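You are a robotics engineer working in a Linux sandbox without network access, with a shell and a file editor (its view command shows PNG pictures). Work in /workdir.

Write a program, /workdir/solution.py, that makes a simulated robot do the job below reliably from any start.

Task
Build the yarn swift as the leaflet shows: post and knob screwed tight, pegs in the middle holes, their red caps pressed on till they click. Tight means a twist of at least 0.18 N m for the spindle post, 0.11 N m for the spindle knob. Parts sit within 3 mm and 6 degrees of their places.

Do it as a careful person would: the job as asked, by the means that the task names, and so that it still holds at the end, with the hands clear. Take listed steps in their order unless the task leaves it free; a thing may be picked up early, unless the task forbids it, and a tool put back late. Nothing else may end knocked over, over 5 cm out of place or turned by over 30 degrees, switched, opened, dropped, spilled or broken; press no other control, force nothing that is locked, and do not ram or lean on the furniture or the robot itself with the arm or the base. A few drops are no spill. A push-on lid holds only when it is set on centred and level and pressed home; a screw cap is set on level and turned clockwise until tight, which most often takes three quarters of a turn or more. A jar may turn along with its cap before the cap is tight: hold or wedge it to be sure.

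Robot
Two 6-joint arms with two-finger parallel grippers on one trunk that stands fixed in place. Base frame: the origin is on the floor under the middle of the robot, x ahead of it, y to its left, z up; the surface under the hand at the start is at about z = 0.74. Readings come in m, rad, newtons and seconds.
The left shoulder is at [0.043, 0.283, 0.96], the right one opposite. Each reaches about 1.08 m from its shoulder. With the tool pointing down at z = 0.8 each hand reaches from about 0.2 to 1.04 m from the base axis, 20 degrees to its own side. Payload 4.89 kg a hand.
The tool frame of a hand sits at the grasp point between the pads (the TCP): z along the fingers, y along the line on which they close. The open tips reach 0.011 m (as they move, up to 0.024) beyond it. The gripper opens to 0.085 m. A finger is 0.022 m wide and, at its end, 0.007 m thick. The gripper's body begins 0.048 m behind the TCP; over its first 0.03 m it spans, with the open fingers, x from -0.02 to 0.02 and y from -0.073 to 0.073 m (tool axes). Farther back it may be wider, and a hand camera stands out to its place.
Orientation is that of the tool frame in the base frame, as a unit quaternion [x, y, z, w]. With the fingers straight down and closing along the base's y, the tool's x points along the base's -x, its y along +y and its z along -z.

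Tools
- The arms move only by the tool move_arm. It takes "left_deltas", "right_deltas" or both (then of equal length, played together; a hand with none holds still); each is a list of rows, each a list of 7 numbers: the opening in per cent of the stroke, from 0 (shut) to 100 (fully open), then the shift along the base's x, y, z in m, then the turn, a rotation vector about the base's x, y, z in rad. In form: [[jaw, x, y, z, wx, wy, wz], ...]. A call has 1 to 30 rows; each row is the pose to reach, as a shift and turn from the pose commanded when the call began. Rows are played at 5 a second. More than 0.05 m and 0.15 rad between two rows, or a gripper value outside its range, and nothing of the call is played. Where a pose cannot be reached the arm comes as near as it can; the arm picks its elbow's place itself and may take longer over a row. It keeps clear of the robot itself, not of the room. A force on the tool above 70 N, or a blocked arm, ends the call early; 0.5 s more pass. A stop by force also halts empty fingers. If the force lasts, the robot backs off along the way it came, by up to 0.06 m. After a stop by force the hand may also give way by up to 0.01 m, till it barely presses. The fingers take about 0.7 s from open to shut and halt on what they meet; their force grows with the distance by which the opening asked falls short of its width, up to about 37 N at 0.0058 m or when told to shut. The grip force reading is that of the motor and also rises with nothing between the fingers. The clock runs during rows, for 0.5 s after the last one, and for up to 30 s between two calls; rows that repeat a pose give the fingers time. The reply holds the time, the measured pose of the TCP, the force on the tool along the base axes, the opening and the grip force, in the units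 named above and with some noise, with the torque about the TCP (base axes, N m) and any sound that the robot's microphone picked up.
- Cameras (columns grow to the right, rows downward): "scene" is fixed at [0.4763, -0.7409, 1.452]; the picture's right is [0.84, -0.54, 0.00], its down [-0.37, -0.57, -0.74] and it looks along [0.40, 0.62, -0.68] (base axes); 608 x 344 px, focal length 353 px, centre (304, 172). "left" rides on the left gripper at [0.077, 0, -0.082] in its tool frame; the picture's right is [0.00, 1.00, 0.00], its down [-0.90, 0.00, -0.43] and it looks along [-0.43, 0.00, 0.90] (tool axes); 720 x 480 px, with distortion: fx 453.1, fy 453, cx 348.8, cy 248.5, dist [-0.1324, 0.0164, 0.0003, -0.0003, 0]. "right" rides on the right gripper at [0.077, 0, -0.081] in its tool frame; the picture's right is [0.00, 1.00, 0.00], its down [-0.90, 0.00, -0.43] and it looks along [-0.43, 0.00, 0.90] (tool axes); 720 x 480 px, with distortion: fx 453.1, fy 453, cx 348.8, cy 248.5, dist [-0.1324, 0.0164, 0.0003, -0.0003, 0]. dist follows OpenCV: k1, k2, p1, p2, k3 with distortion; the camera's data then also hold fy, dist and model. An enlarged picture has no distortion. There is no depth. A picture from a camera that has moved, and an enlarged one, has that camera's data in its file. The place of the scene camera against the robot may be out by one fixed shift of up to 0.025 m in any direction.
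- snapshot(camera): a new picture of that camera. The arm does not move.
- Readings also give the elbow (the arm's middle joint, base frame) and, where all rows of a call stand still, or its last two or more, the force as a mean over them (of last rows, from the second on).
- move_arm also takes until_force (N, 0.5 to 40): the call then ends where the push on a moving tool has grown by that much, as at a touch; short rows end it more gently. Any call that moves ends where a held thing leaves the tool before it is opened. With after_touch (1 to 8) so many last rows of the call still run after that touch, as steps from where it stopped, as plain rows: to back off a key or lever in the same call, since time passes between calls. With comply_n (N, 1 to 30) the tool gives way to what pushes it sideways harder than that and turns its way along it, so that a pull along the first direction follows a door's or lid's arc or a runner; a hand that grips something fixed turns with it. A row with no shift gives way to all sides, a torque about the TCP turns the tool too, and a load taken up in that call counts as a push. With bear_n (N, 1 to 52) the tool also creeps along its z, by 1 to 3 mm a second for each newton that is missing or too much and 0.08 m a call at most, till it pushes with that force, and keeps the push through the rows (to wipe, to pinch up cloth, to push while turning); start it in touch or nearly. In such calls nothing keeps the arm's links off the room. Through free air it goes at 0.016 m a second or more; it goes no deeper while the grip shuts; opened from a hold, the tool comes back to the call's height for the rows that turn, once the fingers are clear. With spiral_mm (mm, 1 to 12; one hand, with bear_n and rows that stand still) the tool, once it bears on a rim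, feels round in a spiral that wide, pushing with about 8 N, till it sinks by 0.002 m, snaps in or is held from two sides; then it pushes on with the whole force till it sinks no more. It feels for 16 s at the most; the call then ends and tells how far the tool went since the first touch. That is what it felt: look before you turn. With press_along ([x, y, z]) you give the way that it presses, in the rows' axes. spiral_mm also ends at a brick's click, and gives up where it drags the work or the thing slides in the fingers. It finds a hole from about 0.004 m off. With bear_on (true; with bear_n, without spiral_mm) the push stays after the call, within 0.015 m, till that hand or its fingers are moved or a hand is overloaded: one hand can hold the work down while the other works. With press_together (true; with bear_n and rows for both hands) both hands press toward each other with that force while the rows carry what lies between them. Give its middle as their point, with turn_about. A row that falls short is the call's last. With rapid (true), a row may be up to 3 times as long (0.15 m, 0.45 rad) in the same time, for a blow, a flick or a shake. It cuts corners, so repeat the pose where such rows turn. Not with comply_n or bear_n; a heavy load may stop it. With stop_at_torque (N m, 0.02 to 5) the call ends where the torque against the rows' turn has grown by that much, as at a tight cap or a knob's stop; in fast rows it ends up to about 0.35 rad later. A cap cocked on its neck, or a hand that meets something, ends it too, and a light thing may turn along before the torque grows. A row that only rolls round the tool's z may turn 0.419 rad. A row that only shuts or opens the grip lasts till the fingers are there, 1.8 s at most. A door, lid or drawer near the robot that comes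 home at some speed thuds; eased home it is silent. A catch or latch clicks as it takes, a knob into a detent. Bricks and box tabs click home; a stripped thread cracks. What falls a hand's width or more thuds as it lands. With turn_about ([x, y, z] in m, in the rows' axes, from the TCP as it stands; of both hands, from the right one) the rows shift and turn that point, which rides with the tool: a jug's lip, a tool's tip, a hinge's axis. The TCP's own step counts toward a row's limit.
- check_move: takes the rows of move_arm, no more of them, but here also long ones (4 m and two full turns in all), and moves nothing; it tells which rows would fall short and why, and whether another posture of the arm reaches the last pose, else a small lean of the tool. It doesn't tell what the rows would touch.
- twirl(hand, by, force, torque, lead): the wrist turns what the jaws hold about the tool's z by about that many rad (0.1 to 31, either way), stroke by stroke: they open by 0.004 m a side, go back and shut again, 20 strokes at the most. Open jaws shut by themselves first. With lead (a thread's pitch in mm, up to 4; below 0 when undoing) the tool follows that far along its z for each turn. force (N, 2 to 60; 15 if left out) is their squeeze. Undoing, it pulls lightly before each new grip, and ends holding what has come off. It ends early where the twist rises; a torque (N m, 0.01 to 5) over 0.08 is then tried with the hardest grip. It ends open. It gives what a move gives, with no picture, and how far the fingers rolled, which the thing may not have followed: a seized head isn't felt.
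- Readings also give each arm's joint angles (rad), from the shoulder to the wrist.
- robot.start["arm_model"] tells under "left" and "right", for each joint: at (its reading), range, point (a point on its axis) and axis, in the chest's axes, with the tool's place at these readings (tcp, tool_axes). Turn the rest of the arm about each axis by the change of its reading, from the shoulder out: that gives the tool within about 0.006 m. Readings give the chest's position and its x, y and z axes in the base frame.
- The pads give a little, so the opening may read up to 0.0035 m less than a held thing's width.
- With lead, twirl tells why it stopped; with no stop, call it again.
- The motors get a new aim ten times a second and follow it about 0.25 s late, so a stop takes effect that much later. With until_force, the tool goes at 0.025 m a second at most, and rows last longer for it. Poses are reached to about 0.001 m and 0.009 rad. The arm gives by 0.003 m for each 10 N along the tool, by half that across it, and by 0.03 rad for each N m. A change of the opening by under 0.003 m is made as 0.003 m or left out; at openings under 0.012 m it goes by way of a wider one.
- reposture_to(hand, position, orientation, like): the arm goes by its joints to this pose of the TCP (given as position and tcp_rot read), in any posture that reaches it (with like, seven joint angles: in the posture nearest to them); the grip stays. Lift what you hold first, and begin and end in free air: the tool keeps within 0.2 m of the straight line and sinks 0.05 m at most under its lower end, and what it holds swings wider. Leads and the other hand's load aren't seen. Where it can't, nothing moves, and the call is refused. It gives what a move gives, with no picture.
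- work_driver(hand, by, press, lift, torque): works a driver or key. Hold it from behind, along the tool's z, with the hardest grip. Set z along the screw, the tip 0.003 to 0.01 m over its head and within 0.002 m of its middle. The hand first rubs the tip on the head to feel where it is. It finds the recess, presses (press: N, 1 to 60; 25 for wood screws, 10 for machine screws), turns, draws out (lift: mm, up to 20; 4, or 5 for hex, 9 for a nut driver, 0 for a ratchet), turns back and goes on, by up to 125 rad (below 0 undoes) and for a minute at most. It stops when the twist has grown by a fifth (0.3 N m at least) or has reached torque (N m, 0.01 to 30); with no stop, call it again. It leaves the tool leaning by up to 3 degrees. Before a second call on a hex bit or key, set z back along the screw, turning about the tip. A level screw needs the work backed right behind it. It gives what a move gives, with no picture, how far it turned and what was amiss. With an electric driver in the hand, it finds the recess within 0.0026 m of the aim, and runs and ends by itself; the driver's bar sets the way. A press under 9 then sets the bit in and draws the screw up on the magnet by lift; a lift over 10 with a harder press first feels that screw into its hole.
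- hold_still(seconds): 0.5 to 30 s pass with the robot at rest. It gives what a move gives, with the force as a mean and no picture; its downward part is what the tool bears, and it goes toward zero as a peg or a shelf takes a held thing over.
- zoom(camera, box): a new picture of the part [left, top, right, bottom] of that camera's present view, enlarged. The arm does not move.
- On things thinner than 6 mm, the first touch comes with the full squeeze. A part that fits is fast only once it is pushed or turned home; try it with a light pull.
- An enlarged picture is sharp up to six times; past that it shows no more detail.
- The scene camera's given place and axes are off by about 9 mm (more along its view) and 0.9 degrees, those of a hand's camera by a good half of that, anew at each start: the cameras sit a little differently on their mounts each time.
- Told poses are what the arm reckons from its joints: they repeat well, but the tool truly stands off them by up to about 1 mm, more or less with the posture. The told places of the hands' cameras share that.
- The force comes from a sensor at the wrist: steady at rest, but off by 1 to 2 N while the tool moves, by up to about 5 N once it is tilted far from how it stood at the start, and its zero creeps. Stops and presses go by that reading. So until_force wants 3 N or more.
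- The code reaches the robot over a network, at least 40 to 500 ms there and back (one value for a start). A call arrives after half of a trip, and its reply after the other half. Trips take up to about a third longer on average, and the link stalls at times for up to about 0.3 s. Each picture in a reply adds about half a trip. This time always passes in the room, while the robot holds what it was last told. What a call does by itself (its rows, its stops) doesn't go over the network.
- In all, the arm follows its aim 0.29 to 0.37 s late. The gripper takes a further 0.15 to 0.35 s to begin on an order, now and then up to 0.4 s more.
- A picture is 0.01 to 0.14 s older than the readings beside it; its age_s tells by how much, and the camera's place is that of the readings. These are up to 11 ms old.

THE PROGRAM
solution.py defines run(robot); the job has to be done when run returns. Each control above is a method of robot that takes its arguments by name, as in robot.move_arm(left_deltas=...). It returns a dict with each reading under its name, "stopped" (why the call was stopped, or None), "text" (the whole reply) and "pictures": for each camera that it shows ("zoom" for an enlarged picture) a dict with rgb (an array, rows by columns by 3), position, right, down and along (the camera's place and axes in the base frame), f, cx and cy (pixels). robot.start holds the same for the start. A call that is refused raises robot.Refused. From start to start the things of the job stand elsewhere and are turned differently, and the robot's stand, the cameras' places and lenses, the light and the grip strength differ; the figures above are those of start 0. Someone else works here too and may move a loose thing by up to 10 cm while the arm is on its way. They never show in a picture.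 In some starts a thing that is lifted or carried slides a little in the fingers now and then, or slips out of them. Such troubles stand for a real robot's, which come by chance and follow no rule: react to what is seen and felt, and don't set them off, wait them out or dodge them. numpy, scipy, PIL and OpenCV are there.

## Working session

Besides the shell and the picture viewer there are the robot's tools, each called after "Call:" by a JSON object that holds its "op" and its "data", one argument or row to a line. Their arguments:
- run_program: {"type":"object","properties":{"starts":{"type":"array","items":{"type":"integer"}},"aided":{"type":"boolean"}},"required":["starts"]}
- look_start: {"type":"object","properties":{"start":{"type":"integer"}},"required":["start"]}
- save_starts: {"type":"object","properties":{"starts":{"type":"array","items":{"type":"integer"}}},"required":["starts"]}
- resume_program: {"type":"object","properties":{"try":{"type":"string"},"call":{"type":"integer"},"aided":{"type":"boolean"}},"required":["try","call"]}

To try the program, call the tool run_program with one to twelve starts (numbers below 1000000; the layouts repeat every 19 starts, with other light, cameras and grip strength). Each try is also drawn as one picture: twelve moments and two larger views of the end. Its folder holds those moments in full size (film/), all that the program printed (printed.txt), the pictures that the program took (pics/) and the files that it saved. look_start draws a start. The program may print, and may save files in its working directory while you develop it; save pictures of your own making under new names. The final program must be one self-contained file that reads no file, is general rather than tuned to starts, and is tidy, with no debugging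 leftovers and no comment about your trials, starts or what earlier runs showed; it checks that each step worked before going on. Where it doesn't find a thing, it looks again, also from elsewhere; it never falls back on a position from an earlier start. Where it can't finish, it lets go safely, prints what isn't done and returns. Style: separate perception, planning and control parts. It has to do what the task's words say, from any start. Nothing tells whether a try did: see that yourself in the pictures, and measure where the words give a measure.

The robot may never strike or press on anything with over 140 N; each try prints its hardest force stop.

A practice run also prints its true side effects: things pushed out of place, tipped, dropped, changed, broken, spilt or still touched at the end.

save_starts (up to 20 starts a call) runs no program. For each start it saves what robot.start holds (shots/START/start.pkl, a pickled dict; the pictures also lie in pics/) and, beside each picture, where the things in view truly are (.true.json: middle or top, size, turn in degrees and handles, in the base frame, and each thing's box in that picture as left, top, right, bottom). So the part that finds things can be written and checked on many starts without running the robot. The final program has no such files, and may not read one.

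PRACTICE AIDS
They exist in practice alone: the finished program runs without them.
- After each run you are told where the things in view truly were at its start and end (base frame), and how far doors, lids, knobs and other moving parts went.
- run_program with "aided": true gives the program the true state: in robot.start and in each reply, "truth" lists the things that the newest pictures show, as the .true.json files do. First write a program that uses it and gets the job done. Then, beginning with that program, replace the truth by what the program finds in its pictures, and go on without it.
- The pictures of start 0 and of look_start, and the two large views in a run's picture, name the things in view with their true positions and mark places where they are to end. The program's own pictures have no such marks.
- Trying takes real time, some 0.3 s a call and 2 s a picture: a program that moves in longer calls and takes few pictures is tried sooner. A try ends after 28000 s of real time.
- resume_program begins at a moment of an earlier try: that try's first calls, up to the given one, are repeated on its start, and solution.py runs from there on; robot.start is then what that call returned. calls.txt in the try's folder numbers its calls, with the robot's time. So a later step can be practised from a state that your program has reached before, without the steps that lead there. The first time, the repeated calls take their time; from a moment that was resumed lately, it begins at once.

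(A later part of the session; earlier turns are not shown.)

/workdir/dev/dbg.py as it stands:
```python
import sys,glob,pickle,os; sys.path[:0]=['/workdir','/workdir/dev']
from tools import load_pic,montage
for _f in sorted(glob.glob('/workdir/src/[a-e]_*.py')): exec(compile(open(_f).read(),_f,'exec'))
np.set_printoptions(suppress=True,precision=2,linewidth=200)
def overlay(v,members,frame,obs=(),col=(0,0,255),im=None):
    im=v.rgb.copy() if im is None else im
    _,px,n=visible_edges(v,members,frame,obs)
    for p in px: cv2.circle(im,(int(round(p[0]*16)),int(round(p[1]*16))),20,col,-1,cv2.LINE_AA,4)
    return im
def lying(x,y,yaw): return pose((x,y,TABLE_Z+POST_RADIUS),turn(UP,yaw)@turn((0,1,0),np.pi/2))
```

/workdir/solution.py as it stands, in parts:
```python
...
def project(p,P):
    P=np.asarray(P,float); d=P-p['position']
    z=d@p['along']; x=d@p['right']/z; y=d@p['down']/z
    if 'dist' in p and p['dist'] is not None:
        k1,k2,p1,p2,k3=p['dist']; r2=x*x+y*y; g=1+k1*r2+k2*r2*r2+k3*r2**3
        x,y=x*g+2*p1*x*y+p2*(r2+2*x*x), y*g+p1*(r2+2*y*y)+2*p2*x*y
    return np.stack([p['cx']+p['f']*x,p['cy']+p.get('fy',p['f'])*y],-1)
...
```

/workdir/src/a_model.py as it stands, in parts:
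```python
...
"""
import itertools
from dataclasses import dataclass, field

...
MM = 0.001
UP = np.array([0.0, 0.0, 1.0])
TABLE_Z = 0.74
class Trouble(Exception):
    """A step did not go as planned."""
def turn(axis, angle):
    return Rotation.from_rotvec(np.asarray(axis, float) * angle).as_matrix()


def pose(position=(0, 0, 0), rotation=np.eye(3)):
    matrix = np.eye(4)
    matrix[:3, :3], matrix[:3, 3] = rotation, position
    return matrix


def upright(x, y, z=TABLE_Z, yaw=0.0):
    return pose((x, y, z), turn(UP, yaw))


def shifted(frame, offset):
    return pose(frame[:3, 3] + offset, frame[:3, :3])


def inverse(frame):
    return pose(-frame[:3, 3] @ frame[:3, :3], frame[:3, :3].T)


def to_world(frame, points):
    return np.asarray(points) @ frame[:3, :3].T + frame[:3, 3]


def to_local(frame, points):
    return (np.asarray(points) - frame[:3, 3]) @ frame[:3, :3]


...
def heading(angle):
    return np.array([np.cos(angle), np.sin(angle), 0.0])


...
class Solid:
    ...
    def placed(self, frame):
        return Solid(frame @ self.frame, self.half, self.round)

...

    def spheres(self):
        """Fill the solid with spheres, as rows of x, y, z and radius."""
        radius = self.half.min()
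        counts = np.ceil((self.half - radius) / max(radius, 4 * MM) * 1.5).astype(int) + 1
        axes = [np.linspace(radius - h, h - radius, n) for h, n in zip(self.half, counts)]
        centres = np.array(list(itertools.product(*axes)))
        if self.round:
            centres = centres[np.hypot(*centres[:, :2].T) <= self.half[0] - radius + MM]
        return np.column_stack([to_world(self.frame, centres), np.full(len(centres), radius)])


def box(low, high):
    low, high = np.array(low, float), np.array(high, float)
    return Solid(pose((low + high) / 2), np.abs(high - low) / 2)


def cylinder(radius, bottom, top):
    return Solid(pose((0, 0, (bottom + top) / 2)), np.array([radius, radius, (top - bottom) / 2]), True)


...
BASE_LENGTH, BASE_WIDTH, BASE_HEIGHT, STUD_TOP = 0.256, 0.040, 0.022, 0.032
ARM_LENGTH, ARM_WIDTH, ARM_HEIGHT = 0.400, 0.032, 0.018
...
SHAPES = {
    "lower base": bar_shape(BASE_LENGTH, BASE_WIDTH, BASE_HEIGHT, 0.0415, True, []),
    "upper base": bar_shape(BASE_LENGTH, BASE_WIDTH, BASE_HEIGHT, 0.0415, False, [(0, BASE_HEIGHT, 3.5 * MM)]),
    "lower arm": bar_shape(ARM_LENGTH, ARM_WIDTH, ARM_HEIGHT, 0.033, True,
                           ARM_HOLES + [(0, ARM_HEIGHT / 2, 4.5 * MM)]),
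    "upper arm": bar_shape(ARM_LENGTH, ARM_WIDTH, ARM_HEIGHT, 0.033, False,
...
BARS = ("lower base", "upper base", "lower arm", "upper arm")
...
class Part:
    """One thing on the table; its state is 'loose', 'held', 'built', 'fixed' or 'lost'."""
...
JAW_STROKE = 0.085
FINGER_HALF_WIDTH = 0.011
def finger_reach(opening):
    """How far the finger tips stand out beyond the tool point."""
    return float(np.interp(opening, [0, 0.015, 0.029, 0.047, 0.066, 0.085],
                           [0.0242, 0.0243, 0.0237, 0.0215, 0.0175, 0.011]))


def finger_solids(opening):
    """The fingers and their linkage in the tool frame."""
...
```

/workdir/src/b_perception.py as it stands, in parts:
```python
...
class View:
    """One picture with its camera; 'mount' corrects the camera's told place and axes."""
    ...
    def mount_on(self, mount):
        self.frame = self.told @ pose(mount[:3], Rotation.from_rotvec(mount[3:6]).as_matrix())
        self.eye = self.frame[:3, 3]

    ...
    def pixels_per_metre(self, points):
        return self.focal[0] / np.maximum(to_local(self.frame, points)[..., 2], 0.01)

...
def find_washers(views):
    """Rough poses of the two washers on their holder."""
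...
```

View /tmp/a.png

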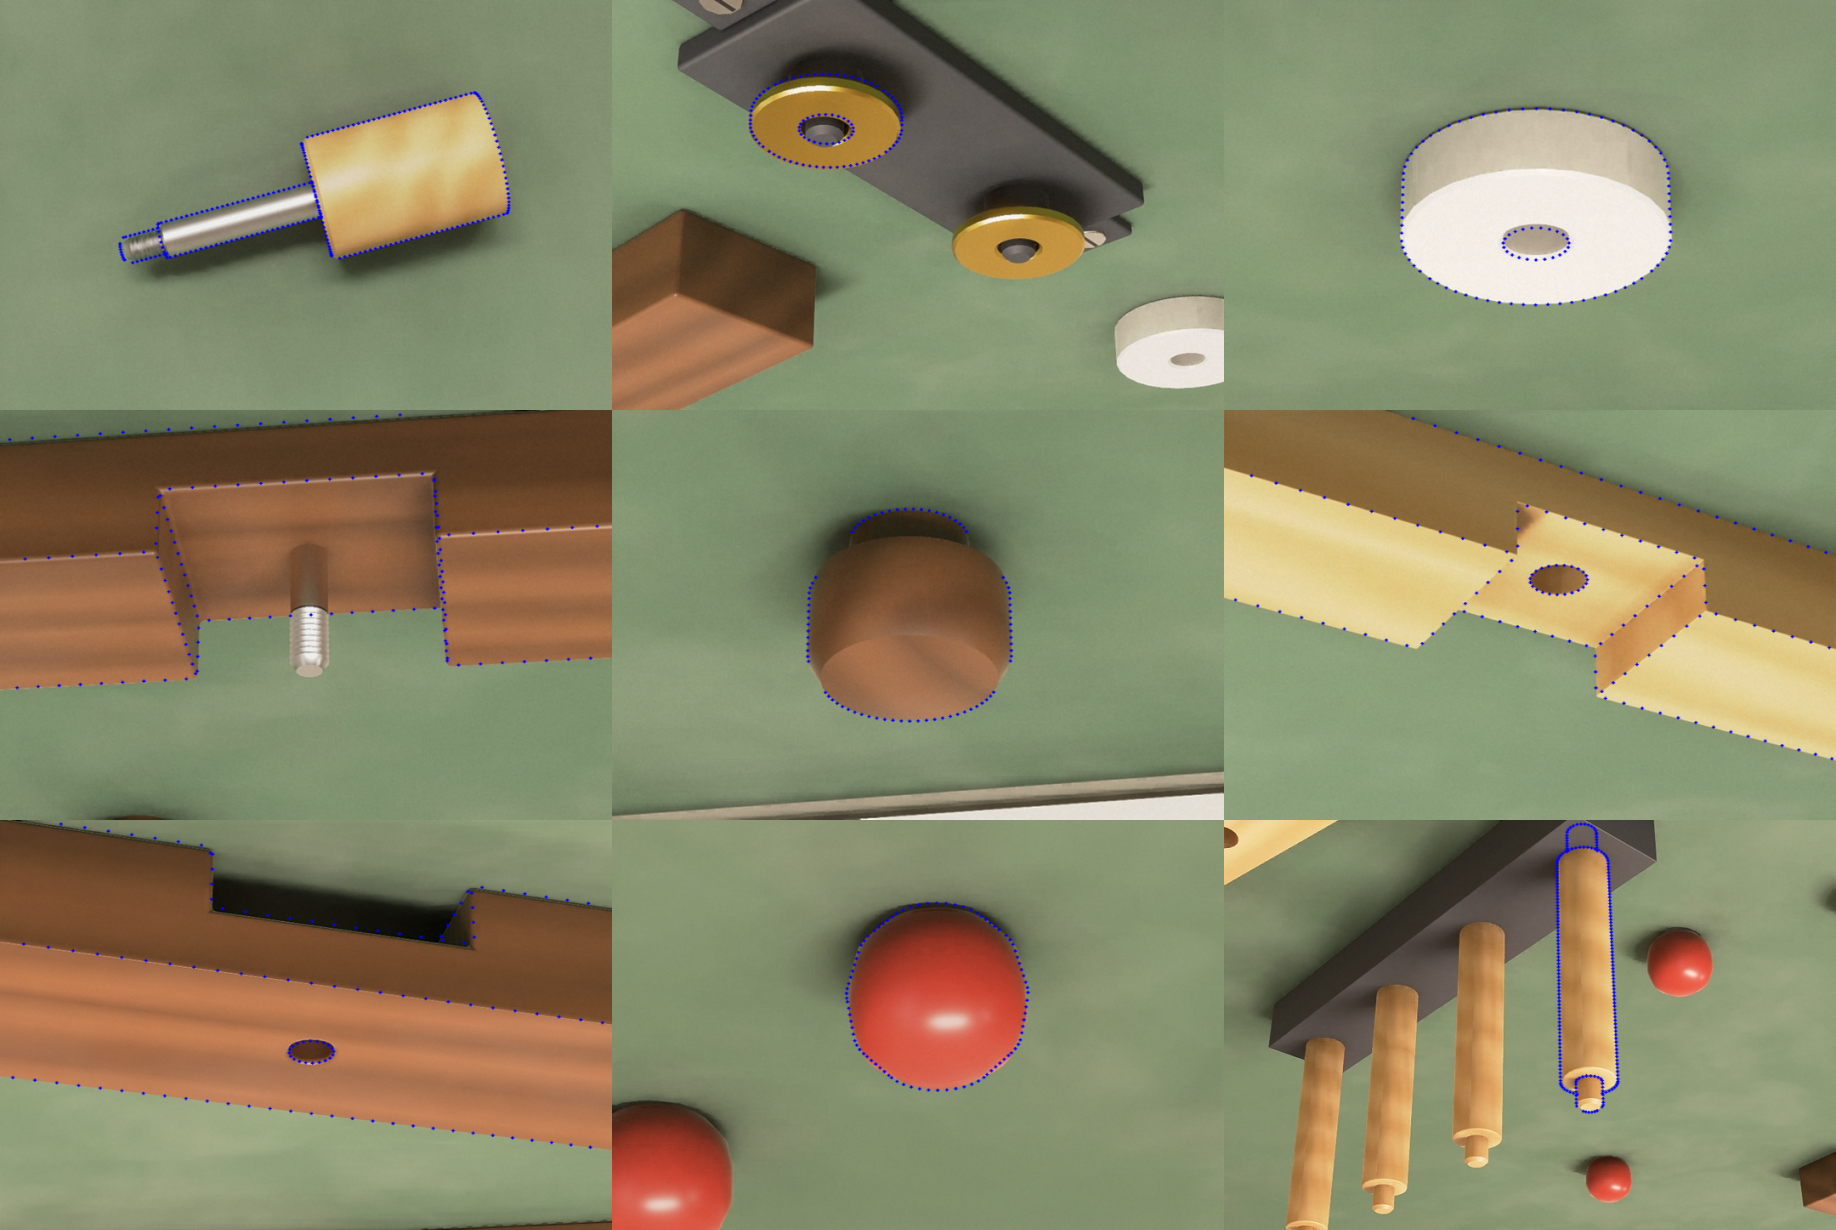

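```bash
cd /workdir; sed -i '/^def lying/d' dev/dbg.py
python3 - <<'EOF'
s=open('src/a_model.py').read()
a=s.index("    def spheres(self):"); b=s.index("def box(low, high)")
s=s[:a]+'''    def spheres(self):
        """Spheres that fill the solid and points on its edges, as rows of x, y, z and radius."""
        radius = self.half.min()
        counts = np.ceil(2 * (self.half - radius) / max(radius, 8 * MM)).astype(int) + 1
        centres = np.array(list(itertools.product(*map(np.linspace, radius - self.half, self.half - radius, counts))))
        if self.round:
            centres = centres[np.hypot(*centres[:, :2].T) <= self.half[0] - radius + MM]
            edges = np.array([heading(angle) * self.half[0] + UP * end * self.half[2]
                              for angle in np.arange(10) * np.pi / 5 for end in (-1, 1)])
        else:
            counts = np.ceil(2 * self.half / 0.014).astype(int) + 1
            edges = np.array(list(itertools.product(*map(np.linspace, -self.half, self.half, counts))))
            edges = edges[np.isclose(abs(edges), self.half).sum(1) >= 2]
        radii = np.concatenate([np.full(len(centres), radius), np.zeros(len(edges))])
        return np.column_stack([to_world(self.frame, np.vstack([centres, edges])), radii])


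'''+s[b:]
s=s.replace("import itertools\n","import functools\nimport itertools\n")
s+='''

HAND_BODY = [box((-0.018, -0.035, -0.10), (0.018, 0.035, -0.048)),      # palm
             cylinder(0.039, -0.18, -0.098),
             box((0.063, -0.016, -0.116), (0.099, 0.016, -0.082)),      # camera
             box((0.035, -0.008, -0.126), (0.070, 0.008, -0.104)),      # its bracket
             box((-0.057, -0.019, -0.121), (-0.030, 0.019, -0.082))]    # plug housing
'''
open('src/a_model.py','w').write(s)
EOF
cat > src/c_planning.py <<'EOF'


# ======================================================================================
# Planning
# ======================================================================================

TOOL_DOWN = np.diag([-1.0, 1.0, -1.0])


def tool_rotation(yaw, tilt=0.0):
    """Fingers down with the camera on the side opposite to yaw, then tilted to point toward yaw."""
    return turn(UP, yaw) @ turn((0, 1, 0), -tilt) @ TOOL_DOWN


class Arm:
    """Kinematics of one arm in its elbow-up posture.

    A posture is: heading, shoulder, elbow, the wrist's pitch and side lean, and the tool's roll.
    """
    UPPER, FOREARM, OFFSET, WRIST, TOOL = 0.425, 0.392, 0.1333, 0.0997, 0.242
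    LOW = np.array([-2.0, -0.9, 0.30, -0.9, -1.15, -2.98])
    HIGH = np.array([2.0, 1.6, 2.65, 1.4, 1.15, 2.98])

    def __init__(self, side):
        self.side = side
        self.sign = 1 if side == "left" else -1
        self.shoulder = np.array([0.06, 0.42 * self.sign, 0.96])

    def bearing(self, point):
        """The heading of the arm's plane when its wrist is over a point."""
        x, y = point[:2] - self.shoulder[:2]
        return np.arctan2(y, x) + self.sign * np.arcsin(self.OFFSET / max(np.hypot(x, y), self.OFFSET))

    def posture(self, tool, slack=0.0):
        """The posture that puts the tool at a pose, or None; slack widens the joints' limits."""
        wrist = tool[:3, 3] - self.TOOL * tool[:3, 2]
        bearing = self.bearing(wrist)
        outward, across = heading(bearing), heading(bearing + np.pi / 2)
        pitch = np.arctan2(tool[:3, 2] @ outward, -tool[2, 2])
        link = outward * np.cos(pitch) + UP * np.sin(pitch)
        reach = wrist - self.WRIST * link - self.shoulder
        far, high = reach @ outward, reach[2]
        cosine = (far ** 2 + high ** 2 - self.UPPER ** 2 - self.FOREARM ** 2) / (2 * self.UPPER * self.FOREARM)
        if abs(cosine) > 1:
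            return None
        elbow = np.arccos(cosine)
        shoulder = np.arctan2(far, high) - np.arctan2(self.FOREARM * np.sin(elbow), self.UPPER + self.FOREARM * cosine)
        lean = np.arcsin(np.clip(tool[:3, 2] @ across, -1, 1))
        roll = np.arctan2(link @ tool[:3, 1], -link @ tool[:3, 0])
        posture = np.array([bearing, shoulder, elbow, pitch, lean, roll])
        return posture if ((posture > self.LOW - slack) & (posture < self.HIGH + slack)).all() else None

    def skeleton(self, posture):
        """The tool's pose, and the links as (one end, other end, radius)."""
        bearing, shoulder, elbow, pitch, lean, roll = posture
        outward, inward = heading(bearing), -self.sign * heading(bearing + np.pi / 2)
        knee = self.shoulder + self.UPPER * (outward * np.sin(shoulder) + UP * np.cos(shoulder))
        joint = knee + self.FOREARM * (outward * np.sin(shoulder + elbow) + UP * np.cos(shoulder + elbow))
        link = outward * np.cos(pitch) + UP * np.sin(pitch)
        wrist = joint + self.OFFSET * inward + self.WRIST * link
        rotation = tool_rotation(bearing, pitch) @ turn((1, 0, 0), -lean) @ turn(UP, roll)
        links = [(self.shoulder + 0.137 * inward, knee + 0.137 * inward, 0.075), (knee, joint, 0.060),
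                 (joint - 0.02 * inward, joint + self.OFFSET * inward, 0.055),
                 (wrist - (self.WRIST + 0.02) * link, wrist, 0.052),
                 (wrist - 0.025 * rotation[:, 2], wrist + 0.07 * rotation[:, 2], 0.048)]
        return pose(wrist + self.TOOL * rotation[:, 2], rotation), links

    def tool(self, posture):
        return self.skeleton(posture)[0]

    def spheres(self, posture, carried):
        """Spheres for the links and for what the tool carries, in the base frame."""
        tool, links = self.skeleton(posture)
        rows = [np.column_stack([to_world(tool, carried[:, :3]), carried[:, 3]])]
        for start, end, radius in links:
            centres = np.linspace(start, end, int(np.linalg.norm(end - start) / 0.04) + 2)
            rows.append(np.column_stack([centres, np.full(len(centres), radius)]))
        return np.vstack(rows)

    def sweep(self, start, end, step, angle):
        """Postures on the way from one to another, in steps that the tool keeps within."""
        a, middle, b = (self.tool(p) for p in (start, (start + end) / 2, end))
        length = np.linalg.norm(middle[:3, 3] - a[:3, 3]) + np.linalg.norm(b[:3, 3] - middle[:3, 3])
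        change = end - start
        swing = max(np.linalg.norm([*change[3:5], change[5] - change[0]]), abs(change[5]), abs(change[0]))
        count = int(max(length / step, swing / angle)) + 1
        return np.linspace(start, end, count + 1)[1:]


@functools.lru_cache(maxsize=None)
def hand_spheres(opening):
    return np.vstack([solid.spheres() for solid in finger_solids(opening) + HAND_BODY])


@functools.lru_cache(maxsize=None)
def part_spheres(kind):
    return np.vstack([solid.spheres() for solid in SHAPES[kind].solids])


def placed_spheres(kind, frame):
    spheres = part_spheres(kind)
    return np.column_stack([to_world(frame, spheres[:, :3]), spheres[:, 3]])


def clearance(spheres, solids, enough=0.03):
    """The least gap between spheres and solids, counted up to 'enough'."""
    least = enough
    low, high = (spheres[:, :3] - spheres[:, 3:]).min(0), (spheres[:, :3] + spheres[:, 3:]).max(0)
    for solid in solids:
        extent = abs(solid.frame[:3, :3]) @ solid.half + least
        if ((solid.frame[:3, 3] + extent > low) & (solid.frame[:3, 3] - extent < high)).all():
            least = min(least, (solid.distance(spheres[:, :3]) - spheres[:, 3]).min())
    return least


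class Room:
    """What an arm has to keep clear of."""

    def __init__(self, solids, table_edge):
        self.solids, self.table_edge = list(solids), table_edge

    def gap(self, arm, posture, carried):
        """The least gap to things; the table counts with a bonus, as its height is known well."""
        spheres = arm.spheres(posture, carried)
        over = spheres[spheres[:, 0] + spheres[:, 3] > self.table_edge]
        above = (over[:, 2] - over[:, 3]).min(initial=np.inf) - TABLE_Z
        return clearance(spheres, self.solids) if above > 0.5 * MM else -1.0

    def gap_along(self, arm, tools, carried):
        """The least gap over some tool poses; below zero where one is out of reach."""
        postures = [arm.posture(tool) for tool in tools]
        if any(posture is None for posture in postures) or np.ptp(postures, axis=0).max() > 1.5:
            return -1.0
        least = np.inf
        for posture in postures:
            least = min(least, self.gap(arm, posture, carried))
            if least < 0:
                break
        return least

    def route(self, arm, start, end, carried):
        """Postures to pass through from start to end, as low as things allow, or None."""
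        ends = [self.gap(arm, posture, carried) for posture in (start, end)]
        need = min(0.012, min(ends) - MM)
        hub = arm.posture(pose((0.62, 0.25 * arm.sign, 1.08), TOOL_DOWN))
        for via_hub, height in itertools.product((False, True), (0, 0.84, 0.89, 0.94, 1.0, 1.06, 1.13)):
            rise, fall = raised(arm, start, height), raised(arm, end, height)
            if rise is None or fall is None:
                continue
            stops = rise + ([np.append(hub[:5], (start[5] + end[5]) / 2)] if via_hub else []) + fall[::-1]
            if all(self.gap(arm, posture, carried) > need
                   for a, b in zip(stops, stops[1:]) for posture in arm.sweep(a, b, 0.015, 0.07)):
                return stops
        return None


def raised(arm, posture, height):
    """Postures that lift the tool to a height, drawing it in where the reach asks for that."""
    stops, tool = [posture], arm.tool(posture)
    while tool[2, 3] < height - MM:
        tool = shifted(tool, UP * min(0.06, height - tool[2, 3]))
        for _ in range(12):
            if arm.posture(tool, 0.03) is not None:
                break
            tool = shifted(tool, -0.01 * heading(posture[0]))
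        else:
            return None
        stops.append(arm.posture(tool, 0.03))
    return stops


def arm_as_solids(arm, posture, opening):
    tool, links = arm.skeleton(posture)
    solids = [solid.placed(tool) for solid in finger_solids(opening) + HAND_BODY]
    for start, end, radius in links:
        length = np.linalg.norm(end - start)
        rotation = Rotation.align_vectors([end - start], [UP])[0].as_matrix()
        solids.append(cylinder(radius, -radius, length + radius).placed(pose(start, rotation)))
    return solids


# --------------------------------------------------------------------------------------
# Grasps and transfers
# --------------------------------------------------------------------------------------

@dataclass
class Grasp:
    tool: np.ndarray        # the tool's pose in the part's frame
    width: float
    opening: float          # of the jaws while they come down
    cost: float


# Width between the pads, height of the grip's middle, and lowest height of the finger tips.
GRIPS = {"lower base": (BASE_WIDTH, 0.012, 0.003), "upper base": (BASE_WIDTH, 0.012, 0.003),
         "lower arm": (ARM_WIDTH, 0.010, 0.002), "upper arm": (ARM_WIDTH, 0.010, 0.002),
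         "post": (0.028, 0.032, 0.020), "washer": (0.028, 0.0015, -0.0015), "spacer": (0.036, 0.006, 0.0015),
         "knob": (0.030, 0.016, 0.008), "peg": (0.016, 0.048, 0.036), "cap": (0.024, 0.011, 0.003)}
HOVER = 0.055


def pinch(point, yaw, tilt, width, lowest):
    """The tool pose whose pads close on a point while their corners stay above a height."""
    rotation = tool_rotation(yaw, tilt)
    toward_corner = np.clip(0.012 * tilt, -6 * MM, 6 * MM)
    spare = point[2] - lowest - (FINGER_HALF_WIDTH - abs(toward_corner)) * abs(np.sin(tilt))
    depth = min(spare / np.cos(tilt), 0.014)
    return pose(point - rotation @ (toward_corner, 0, finger_reach(width) - depth), rotation)


def upright_grasps(kind, tilts, offsets=(0.0,)):
    """Ways to take a part that stands as it should; offsets run along a bar."""
    width, height, lowest = GRIPS[kind]
    yaws = (0, np.pi) if kind in BARS else np.arange(24) * np.pi / 12
    return [Grasp(pinch(np.array([offset, 0, height]), yaw, tilt, width, lowest), width, width + play,
                  2 * abs(tilt) + 8 * abs(offset) + (0.3 if play < 0.012 else 0))
            for yaw, tilt, offset, play in itertools.product(yaws, tilts, offsets, (0.016, 0.009))]


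def lying_grasps(part, tilts):
    """Ways to take a turned part that lies on its side; a tilt above zero comes from its top end."""
    width, height, _ = GRIPS[part.kind]
    height = {"post": 0.024, "peg": 0.05}.get(part.kind, height)
    point = to_world(part.frame, (0, 0, height))
    toward_foot = np.arctan2(-part.frame[1, 2], -part.frame[0, 2])
    grasps = []
    for tilt, flip in itertools.product(tilts, (1, -1)):
        tool = pinch(point, toward_foot + (0 if flip > 0 else np.pi), flip * tilt, width, TABLE_Z + 2 * MM)
        grasps.append(Grasp(inverse(part.frame) @ tool, width, width + 0.02, 0.0))
    return grasps


def posture_cost(arm, tool):
    """How awkward a pose is for an arm, or None where it is out of reach."""
    posture = arm.posture(tool)
    if posture is None:
        return None
    return 0.15 * abs(posture[5]) + 0.3 * abs(posture[4]) + 1.5 * max(0, 0.75 - posture[2]) + max(0, abs(posture[5]) - 2.6)


def hover_over(arm, tool, height):
    """The pose from which the tool comes down, drawn in a little where the reach asks for that."""
    hover = shifted(tool, UP * height)
    for _ in range(3):
        if arm.posture(hover) is None:
            hover = shifted(hover, -4 * MM * heading(arm.bearing(tool[:3, 3])))
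    return hover


def descent(arm, tool, height):
    hover = hover_over(arm, tool, height)
    return [shifted(tool, (hover[:3, 3] - tool[:3, 3]) * share) for share in np.linspace(0, 1, int(height / 0.02) + 2)]


@dataclass
class Transfer:
    arm: Arm
    grasp: Grasp
    goal: np.ndarray
    cost: float


LEAST_GAP = 2.5 * MM


def gap_cost(gap):
    return 60 * max(0.0, 0.015 - gap)


def pick_cost(arm, room, frame, grasp):
    gap = room.gap_along(arm, descent(arm, frame @ grasp.tool, HOVER), hand_spheres(round(grasp.opening, 3)))
    return gap_cost(gap) if gap > LEAST_GAP else None


def place_cost(arm, room, goal, grasp, rise):
    gap = room.gap_along(arm, descent(arm, goal @ grasp.tool, rise), hand_spheres(round(grasp.width + 0.009, 3)))
    return gap_cost(gap) if gap > LEAST_GAP else None


def plan_transfer(arms, room, frame, grasps, goals=None, rise=HOVER, goal_room=None):
    """The best arm, grasp and goal to move a part with, or None.

    goals are pairs of a pose and a cost; without them only the pick is planned.
    """
    options = []
    for arm, grasp in itertools.product(arms, grasps):
        cost = posture_cost(arm, frame @ grasp.tool)
        if cost is not None:
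            options.append((cost + grasp.cost, arm, grasp))
    best = None
    for cost, arm, grasp in sorted(options, key=lambda option: option[0]):
        if best is not None and cost >= best.cost - 0.25:
            break
        picking = pick_cost(arm, room, frame, grasp)
        if picking is None:
            continue
        if goals is None:
            ending = (None, 0.0)
        else:
            ending = plan_place(arm, goal_room or room, grasp, goals, rise)
        if ending is not None and (best is None or cost + picking + ending[1] < best.cost):
            best = Transfer(arm, grasp, ending[0], cost + picking + ending[1])
    return best


def plan_place(arm, room, grasp, goals, rise):
    """The best of the goals for a part in this grasp, with its cost, or None."""
    costs = [(posture_cost(arm, goal @ grasp.tool), extra, goal) for goal, extra in goals]
    best = None
    for cost, goal in sorted(((c + extra, goal) for c, extra, goal in costs if c is not None), key=lambda o: o[0])[:16]:
        if best is not None and cost >= best[1] - 0.1:
            break
        placing = place_cost(arm, room, goal, grasp, rise)
        if placing is not None and (best is None or cost + placing < best[1]):
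            best = (goal, cost + placing)
    return best


def any_yaw(frame, count=16):
    return [(frame @ upright(0, 0, 0, yaw), 0.0) for yaw in np.arange(count) * 2 * np.pi / count]
EOF
cat > src/d_control.py <<'EOF'


# ======================================================================================
# Control
# ======================================================================================

class Dropped(Trouble):
    """What a hand held has left it."""


class Hand:
    """One arm with its gripper and camera."""

    def __init__(self, robot, side):
        self.robot, self.side, self.arm = robot, side, Arm(side)
        self.mount = np.zeros(6)
        self.load, self.grasp = None, None
        self.read(robot.start)
        self.opening = min(self.width, JAW_STROKE)
        self.forget_aim()

    # Readings

    def read(self, reply):
        self.reply = reply
        self.tool = pose(reply[self.side + "_position"], Rotation.from_quat(reply[self.side + "_tcp_rot"]).as_matrix())
        self.force = np.array(reply[self.side + "_contact_force"])
        self.torque = np.array(reply[self.side + "_wrist_torque"])
        self.width = reply[self.side + "_width"]
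        if self.load is not None:
            self.load.frame = self.tool @ inverse(self.grasp.tool)
        return reply

    def forget_aim(self):
        """Rows count from the commanded pose; where a call has moved that, take the measured one."""
        self.aim, self.aim_readings = self.tool.copy(), 1

    def refine_aim(self):
        """After a move through free air the measured pose tells a little more of the commanded one."""
        self.aim_readings = min(self.aim_readings + 1, 10)
        step = self.row_to(self.tool, self.aim)
        share = 1 if np.linalg.norm(step[:3]) > 3 * MM or np.linalg.norm(step[3:]) > 0.03 else 1 / self.aim_readings
        self.aim = pose(self.aim[:3, 3] + step[:3] * share, turn(step[3:], share) @ self.aim[:3, :3])

    @property
    def posture(self):
        posture = self.arm.posture(self.tool, 0.6)
        if posture is None:
            raise Trouble(f"the {self.side} arm is in an unknown posture")
        return posture

    def carried(self):
        """Spheres for the gripper and its load, in the tool frame."""
        spheres = [hand_spheres(round(self.width, 3))]
        if self.load is not None:
            spheres.append(placed_spheres(self.load.kind, inverse(self.grasp.tool)))
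        return np.vstack(spheres)

    # Pictures

    def view_of(self, picture):
        return View(picture, self.mount, [solid.placed(self.tool) for solid in finger_solids(self.width)])

    def snapshot(self):
        self.wide = self.view_of(self.robot.snapshot(camera=self.side)["pictures"][self.side])
        self.wide_from = self.tool
        return self.wide

    def close_up(self, point, radius):
        """An enlarged picture of a ball about a point."""
        lens = self.view_of(self.robot.start["pictures"][self.side])
        start = self.robot.start
        start_tool = pose(start[self.side + "_position"], Rotation.from_quat(start[self.side + "_tcp_rot"]).as_matrix())
        local = to_world(start_tool, to_local(self.tool, point))
        half = np.clip(radius * lens.pixels_per_metre(local), lens.size[1] / 12, lens.size[1] / 2 - 1)
        half = half * lens.size / lens.size[1]
        middle = np.clip(lens.project(local), half, lens.size - half)
        corners = np.rint(np.concatenate([middle - half, middle + half])).astype(int).tolist()
        return self.view_of(self.robot.zoom(camera=self.side, box=corners)["pictures"]["zoom"])

    # Moves

    @staticmethod
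    def row_to(tool, origin):
        return np.concatenate([tool[:3, 3] - origin[:3, 3], Rotation.from_matrix(tool[:3, :3] @ origin[:3, :3].T).as_rotvec()])

    def play(self, tools, **options):
        """Move through tool poses in one call; tell why it stopped early, if it did."""
        jaw = float(np.clip(100 * self.opening / JAW_STROKE, 0, 100))
        rows = [[jaw, *self.row_to(tool, self.aim).tolist()] for tool in tools]
        reply = self.read(self.robot.move_arm(**{self.side + "_deltas": rows}, **options))
        if reply["stopped"] and "on the row's line" in reply["stopped"]:
            line = tools[-1][:3, 3] - self.aim[:3, 3]
            self.aim = shifted(self.aim, line * ((self.tool[:3, 3] - self.aim[:3, 3]) @ line) / (line @ line + 1e-12))
        elif reply["stopped"] or {"bear_n", "comply_n"} & set(options):
            self.forget_aim()
        else:
            self.aim = tools[-1].copy()
        self.check_load()
        return reply["stopped"]

    def check_load(self):
        if self.load is not None and self.width < self.grasp.width - 5 * MM:
            part, self.load = self.load, None
            part.state = "lost"
            raise Dropped(f"the {part.kind} left the {self.side} hand")

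    def follow(self, stops):
        """Go through postures in free air."""
        step, angle = (0.02, 0.08) if self.load is not None else (0.036, 0.125)
        postures = [p for a, b in zip(stops, stops[1:]) for p in self.arm.sweep(a, b, step, angle)]
        postures = [(stops[0] + postures[0]) / 2, *postures[:-1], (postures[-1] + ([stops[0]] + postures)[-2]) / 2, *[postures[-1]] * 2]
        for first in range(0, len(postures), 20):
            stopped = self.play([self.arm.tool(posture) for posture in postures[first:first + 20]])
            if stopped:
                raise Trouble(f"the {self.side} arm was stopped: {stopped}")
        self.refine_aim()

    def slide(self, goal, step=0.012, **options):
        """Go to a pose in a straight line; tell why the move stopped early, if it did."""
        row = self.row_to(goal, self.aim)
        count = min(int(max(np.linalg.norm(row[:3]) / step, np.linalg.norm(row[3:]) / 0.08)) + 1, 29)
        tools = [pose(self.aim[:3, 3] + row[:3] * share, turn(row[3:], share) @ self.aim[:3, :3])
                 for share in np.linspace(0, 1, count + 1)[1:]]
        return self.play(tools + tools[-1:], **options)

    def set_jaws(self, opening):
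        self.opening = opening
        self.play([self.aim] * 2)

    def close_on(self, part, grasp):
        """Shut the fingers on a part; tell whether they found its width."""
        frame = part.frame
        self.set_jaws(max(grasp.width - 8 * MM, 0.0))
        if not -4 * MM < self.width - grasp.width < 2 * MM:
            return False
        across = self.tool[:3, 1]
        centred = shifted(frame, across * ((self.tool @ inverse(grasp.tool) - frame)[:3, 3] @ across))
        self.load, self.grasp = part, Grasp(inverse(centred) @ self.tool, grasp.width, grasp.opening, 0.0)
        part.state = "held"
        return True

    def let_go(self, state, play=0.009):
        part, self.load = self.load, None
        self.set_jaws(self.grasp.width + play)
        part.state = state
EOF
cat > src/e_job.py <<'EOF'


# ======================================================================================
# The job
# ======================================================================================

SURVEY_STOPS = ((0.62, 0.50, 0.0), (0.78, 0.50, 0.1), (0.78, 0.14, 0.1), (0.62, 0.14, 0.0))
WALLS = [box((0.2, -1.0, 0.5), (1.6, -0.82, 2.0)), box((1.38, -1.0, 0.5), (1.6, 1.0, 2.0))]


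class Workshop:
    """What is known of the table, and the ways to look at it and to move things on it."""

    def __init__(self, robot):
        self.robot = robot
        self.hands = {side: Hand(robot, side) for side in ("left", "right")}
        self.arms = [hand.arm for hand in self.hands.values()]
        kinds = list(BARS) + ["post", "spacer", "knob", "rack", "holder"] + ["washer"] * 2 + ["peg", "cap"] * 4
        self.parts = [Part(kind) for kind in kinds]
        self.leaflet, self.table_edge = None, 0.5

    def all_of(self, kind):
        return [part for part in self.parts if part.kind == kind]

    def one(self, kind):
        return self.all_of(kind)[0]

    def solids(self, without=()):
        solids = [] if self.leaflet is None else [self.leaflet]
        for part in self.parts:
            if part.state not in ("lost", "held") and part not in without:
                solids += part.solids()
        return solids

    def room(self, without=()):
        return Room(self.solids(without) + WALLS, self.table_edge)

    def other(self, hand):
        return self.hands["left" if hand.side == "right" else "right"]

    # Moving

    def travel(self, hand, tool, opening=None):
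        """Take a hand through free air to a pose."""
        goal = hand.arm.posture(tool, 0.05)
        if goal is None:
            raise Trouble(f"a pose is out of the {hand.side} arm's reach")
        room, other = self.room(), self.other(hand)
        room.solids += arm_as_solids(other.arm, other.posture, other.width)
        carried = hand.carried()
        if opening is not None:
            carried = np.vstack([carried, hand_spheres(round(opening, 3))])
        stops = room.route(hand.arm, hand.posture, goal, carried)
        if stops is None:
            raise Trouble(f"no free way for the {hand.side} arm")
        if opening is not None:
            hand.opening = opening
        hand.follow(stops)

    def park(self, hand):
        rest = pose((0.50, 0.52 * hand.arm.sign, 1.10), TOOL_DOWN)
        if np.linalg.norm(hand.tool[:3, 3] - rest[:3, 3]) > 0.02:
            self.travel(hand, rest)

    # Looking

    def survey_views(self):
        """Wide pictures of the whole table, for each hand."""
        views = {}
        for hand in self.hands.values():
            self.park(self.other(hand))
            views[hand.side] = []
            for x, y, tilt in SURVEY_STOPS:
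                self.travel(hand, pose((x, y * hand.arm.sign, 1.17), tool_rotation(0, tilt)), JAW_STROKE)
                views[hand.side].append(hand.snapshot())
        return views

    def calibrate(self, hand, washers):
        """Look at the washers from several sides to learn how the hand's camera sits."""
        self.park(self.other(hand))
        middle = (washers[0][:3, 3] + washers[1][:3, 3]) / 2
        bearing = hand.arm.bearing(middle)
        views = []
        for lean, tilt, roll, distance, aside in ((0, 0, 0, 0.24, 0.10), (0, 0, 0, 0.24, -0.10), (0.35, 0, 0, 0.15, 0),
                                                  (0, 0, 1.5, 0.14, 0), (0, 0, 0, 0.14, 0), (0, 0, -1.5, 0.14, 0),
                                                  (-0.35, 0, 0, 0.15, 0), (0, 0.25, 0, 0.18, 0)):
            for slant in np.arange(0, 0.8, 0.1):
                rotation = tool_rotation(bearing, slant + tilt) @ turn((1, 0, 0), lean) @ turn(UP, roll)
                tool = pose(middle - rotation @ (0.02, aside, distance), rotation)
                if (posture_cost(hand.arm, tool) or np.inf) < 0.6:
                    self.travel(hand, tool)
                    views.append(hand.close_up(middle, 0.062))
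                    break
        mount, washers, support = calibrate(views, washers, hand.mount)
        if support < 0.5:
            raise Trouble(f"the {hand.side} camera could not be calibrated")
        hand.mount = mount
        return washers, support

    def first_look(self):
        views = self.survey_views()
        washers = find_washers(views["left"] + views["right"])
        if len(washers) < 2:
            raise Trouble("the washers were not found")
        for hand in reversed(self.hands.values()):
            washers, support = self.calibrate(hand, washers)
            note(hand.side, hand.mount * 1000, [w[:3, 3] * 1000 for w in washers], support)
            for view in views[hand.side]:
                view.mount_on(hand.mount)
        return views, washers
EOF
cat > build.sh <<'EOF'
#!/bin/bash
# build.sh [extra file]: concatenates src into solution.py; with an extra file, appends it (experiments)
cd /workdir; cat src/[a-e]_*.py $@ > solution.py; python3 -c "import ast;ast.parse(open('/workdir/solution.py').read())"
EOF
chmod +x build.sh; cat > exp/note.py <<'EOF'

import pickle
np.set_printoptions(suppress=True,precision=2,linewidth=200)
LOG=[]
def note(*a):
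    with open('log.txt','a') as f: print(*[round(x,3) if isinstance(x,float) else x for x in a],file=f)
EOF
cat > exp/e6.py <<'EOF'
def run(robot):
    w=Workshop(robot)
    views,washers=w.first_look()
    pickle.dump(({s:h.mount for s,h in w.hands.items()},washers),open('cal.pkl','wb'))
EOF
python3 - <<'EOF'
import sys; sys.path.insert(0,'dev')
from dbg import *
for side,p,q in (('left',[0.5993,0.4005,1.1004],[0.0,1.0,-0.002,0.001]),('right',[0.6399,-0.0999,0.7642],[0.001,1,0.001,-0.001])):
    a=Arm(side); T=pose(p,Rotation.from_quat(q).as_matrix()); print(a.posture(T).round(3).tolist())
    T=pose(p,Rotation.from_rotvec([.3,-.2,.9]).as_matrix()@TOOL_DOWN); print(abs(a.tool(a.posture(T))-T).max())
print(len(hand_spheres(.05)),len(part_spheres('lower arm')))
EOF
./build.sh exp/note.py exp/e6.py
```

```text
[0.215, 0.077, 1.599, 0.001, -0.004, 0.215]
1.1102230246251565e-16
[0.301, 0.7, 1.662, -0.001, 0.003, 0.303]
3.3306690738754696e-16
462 592
```

Call:
{"op": "run_program", "data": {
  "starts": [0,2],
  "aided": true
}}

```text
start 0: the program ran to its end; ended at 104 s after 52 calls; force stops 0; side effects: none; picture: runs/010_start0/film.png
truly, at the start (base frame, m): 
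truly, at the end (base frame, m):

start 2: the program ran to its end; ended at 103 s after 52 calls; force stops 0; side effects: none; picture: runs/010_start2/film.png
truly, at the start (base frame, m): 
truly, at the end (base frame, m):
```

```bash
cd /workdir; ls runs/010_start0; cat runs/010_*/log.txt
```

```text
cal.pkl
calls.txt
film
film.png
log.txt
pics
printed.txt
solution.py
right [ 4.11  0.03 -8.    2.72 -2.03  4.15] [array([860.68, 259.2 , 755.  ]), array([800.61, 259.22, 754.85])] 0.869
left [ 3.89  4.   -2.53 -0.15  3.63 -1.45] [array([860.53, 258.71, 755.21]), array([800.34, 258.69, 755.31])] 0.815
right [-3.59 -0.47  4.14 -5.82 10.53  7.46] [array([801.05, 259.64, 754.54]), array([861.05, 259.59, 754.65])] 0.814
left [-2.81 -0.15  6.39 -8.24 -5.01 -0.82] [array([801.35, 259.8 , 755.01]), array([861.53, 259.78, 754.77])] 0.788
```

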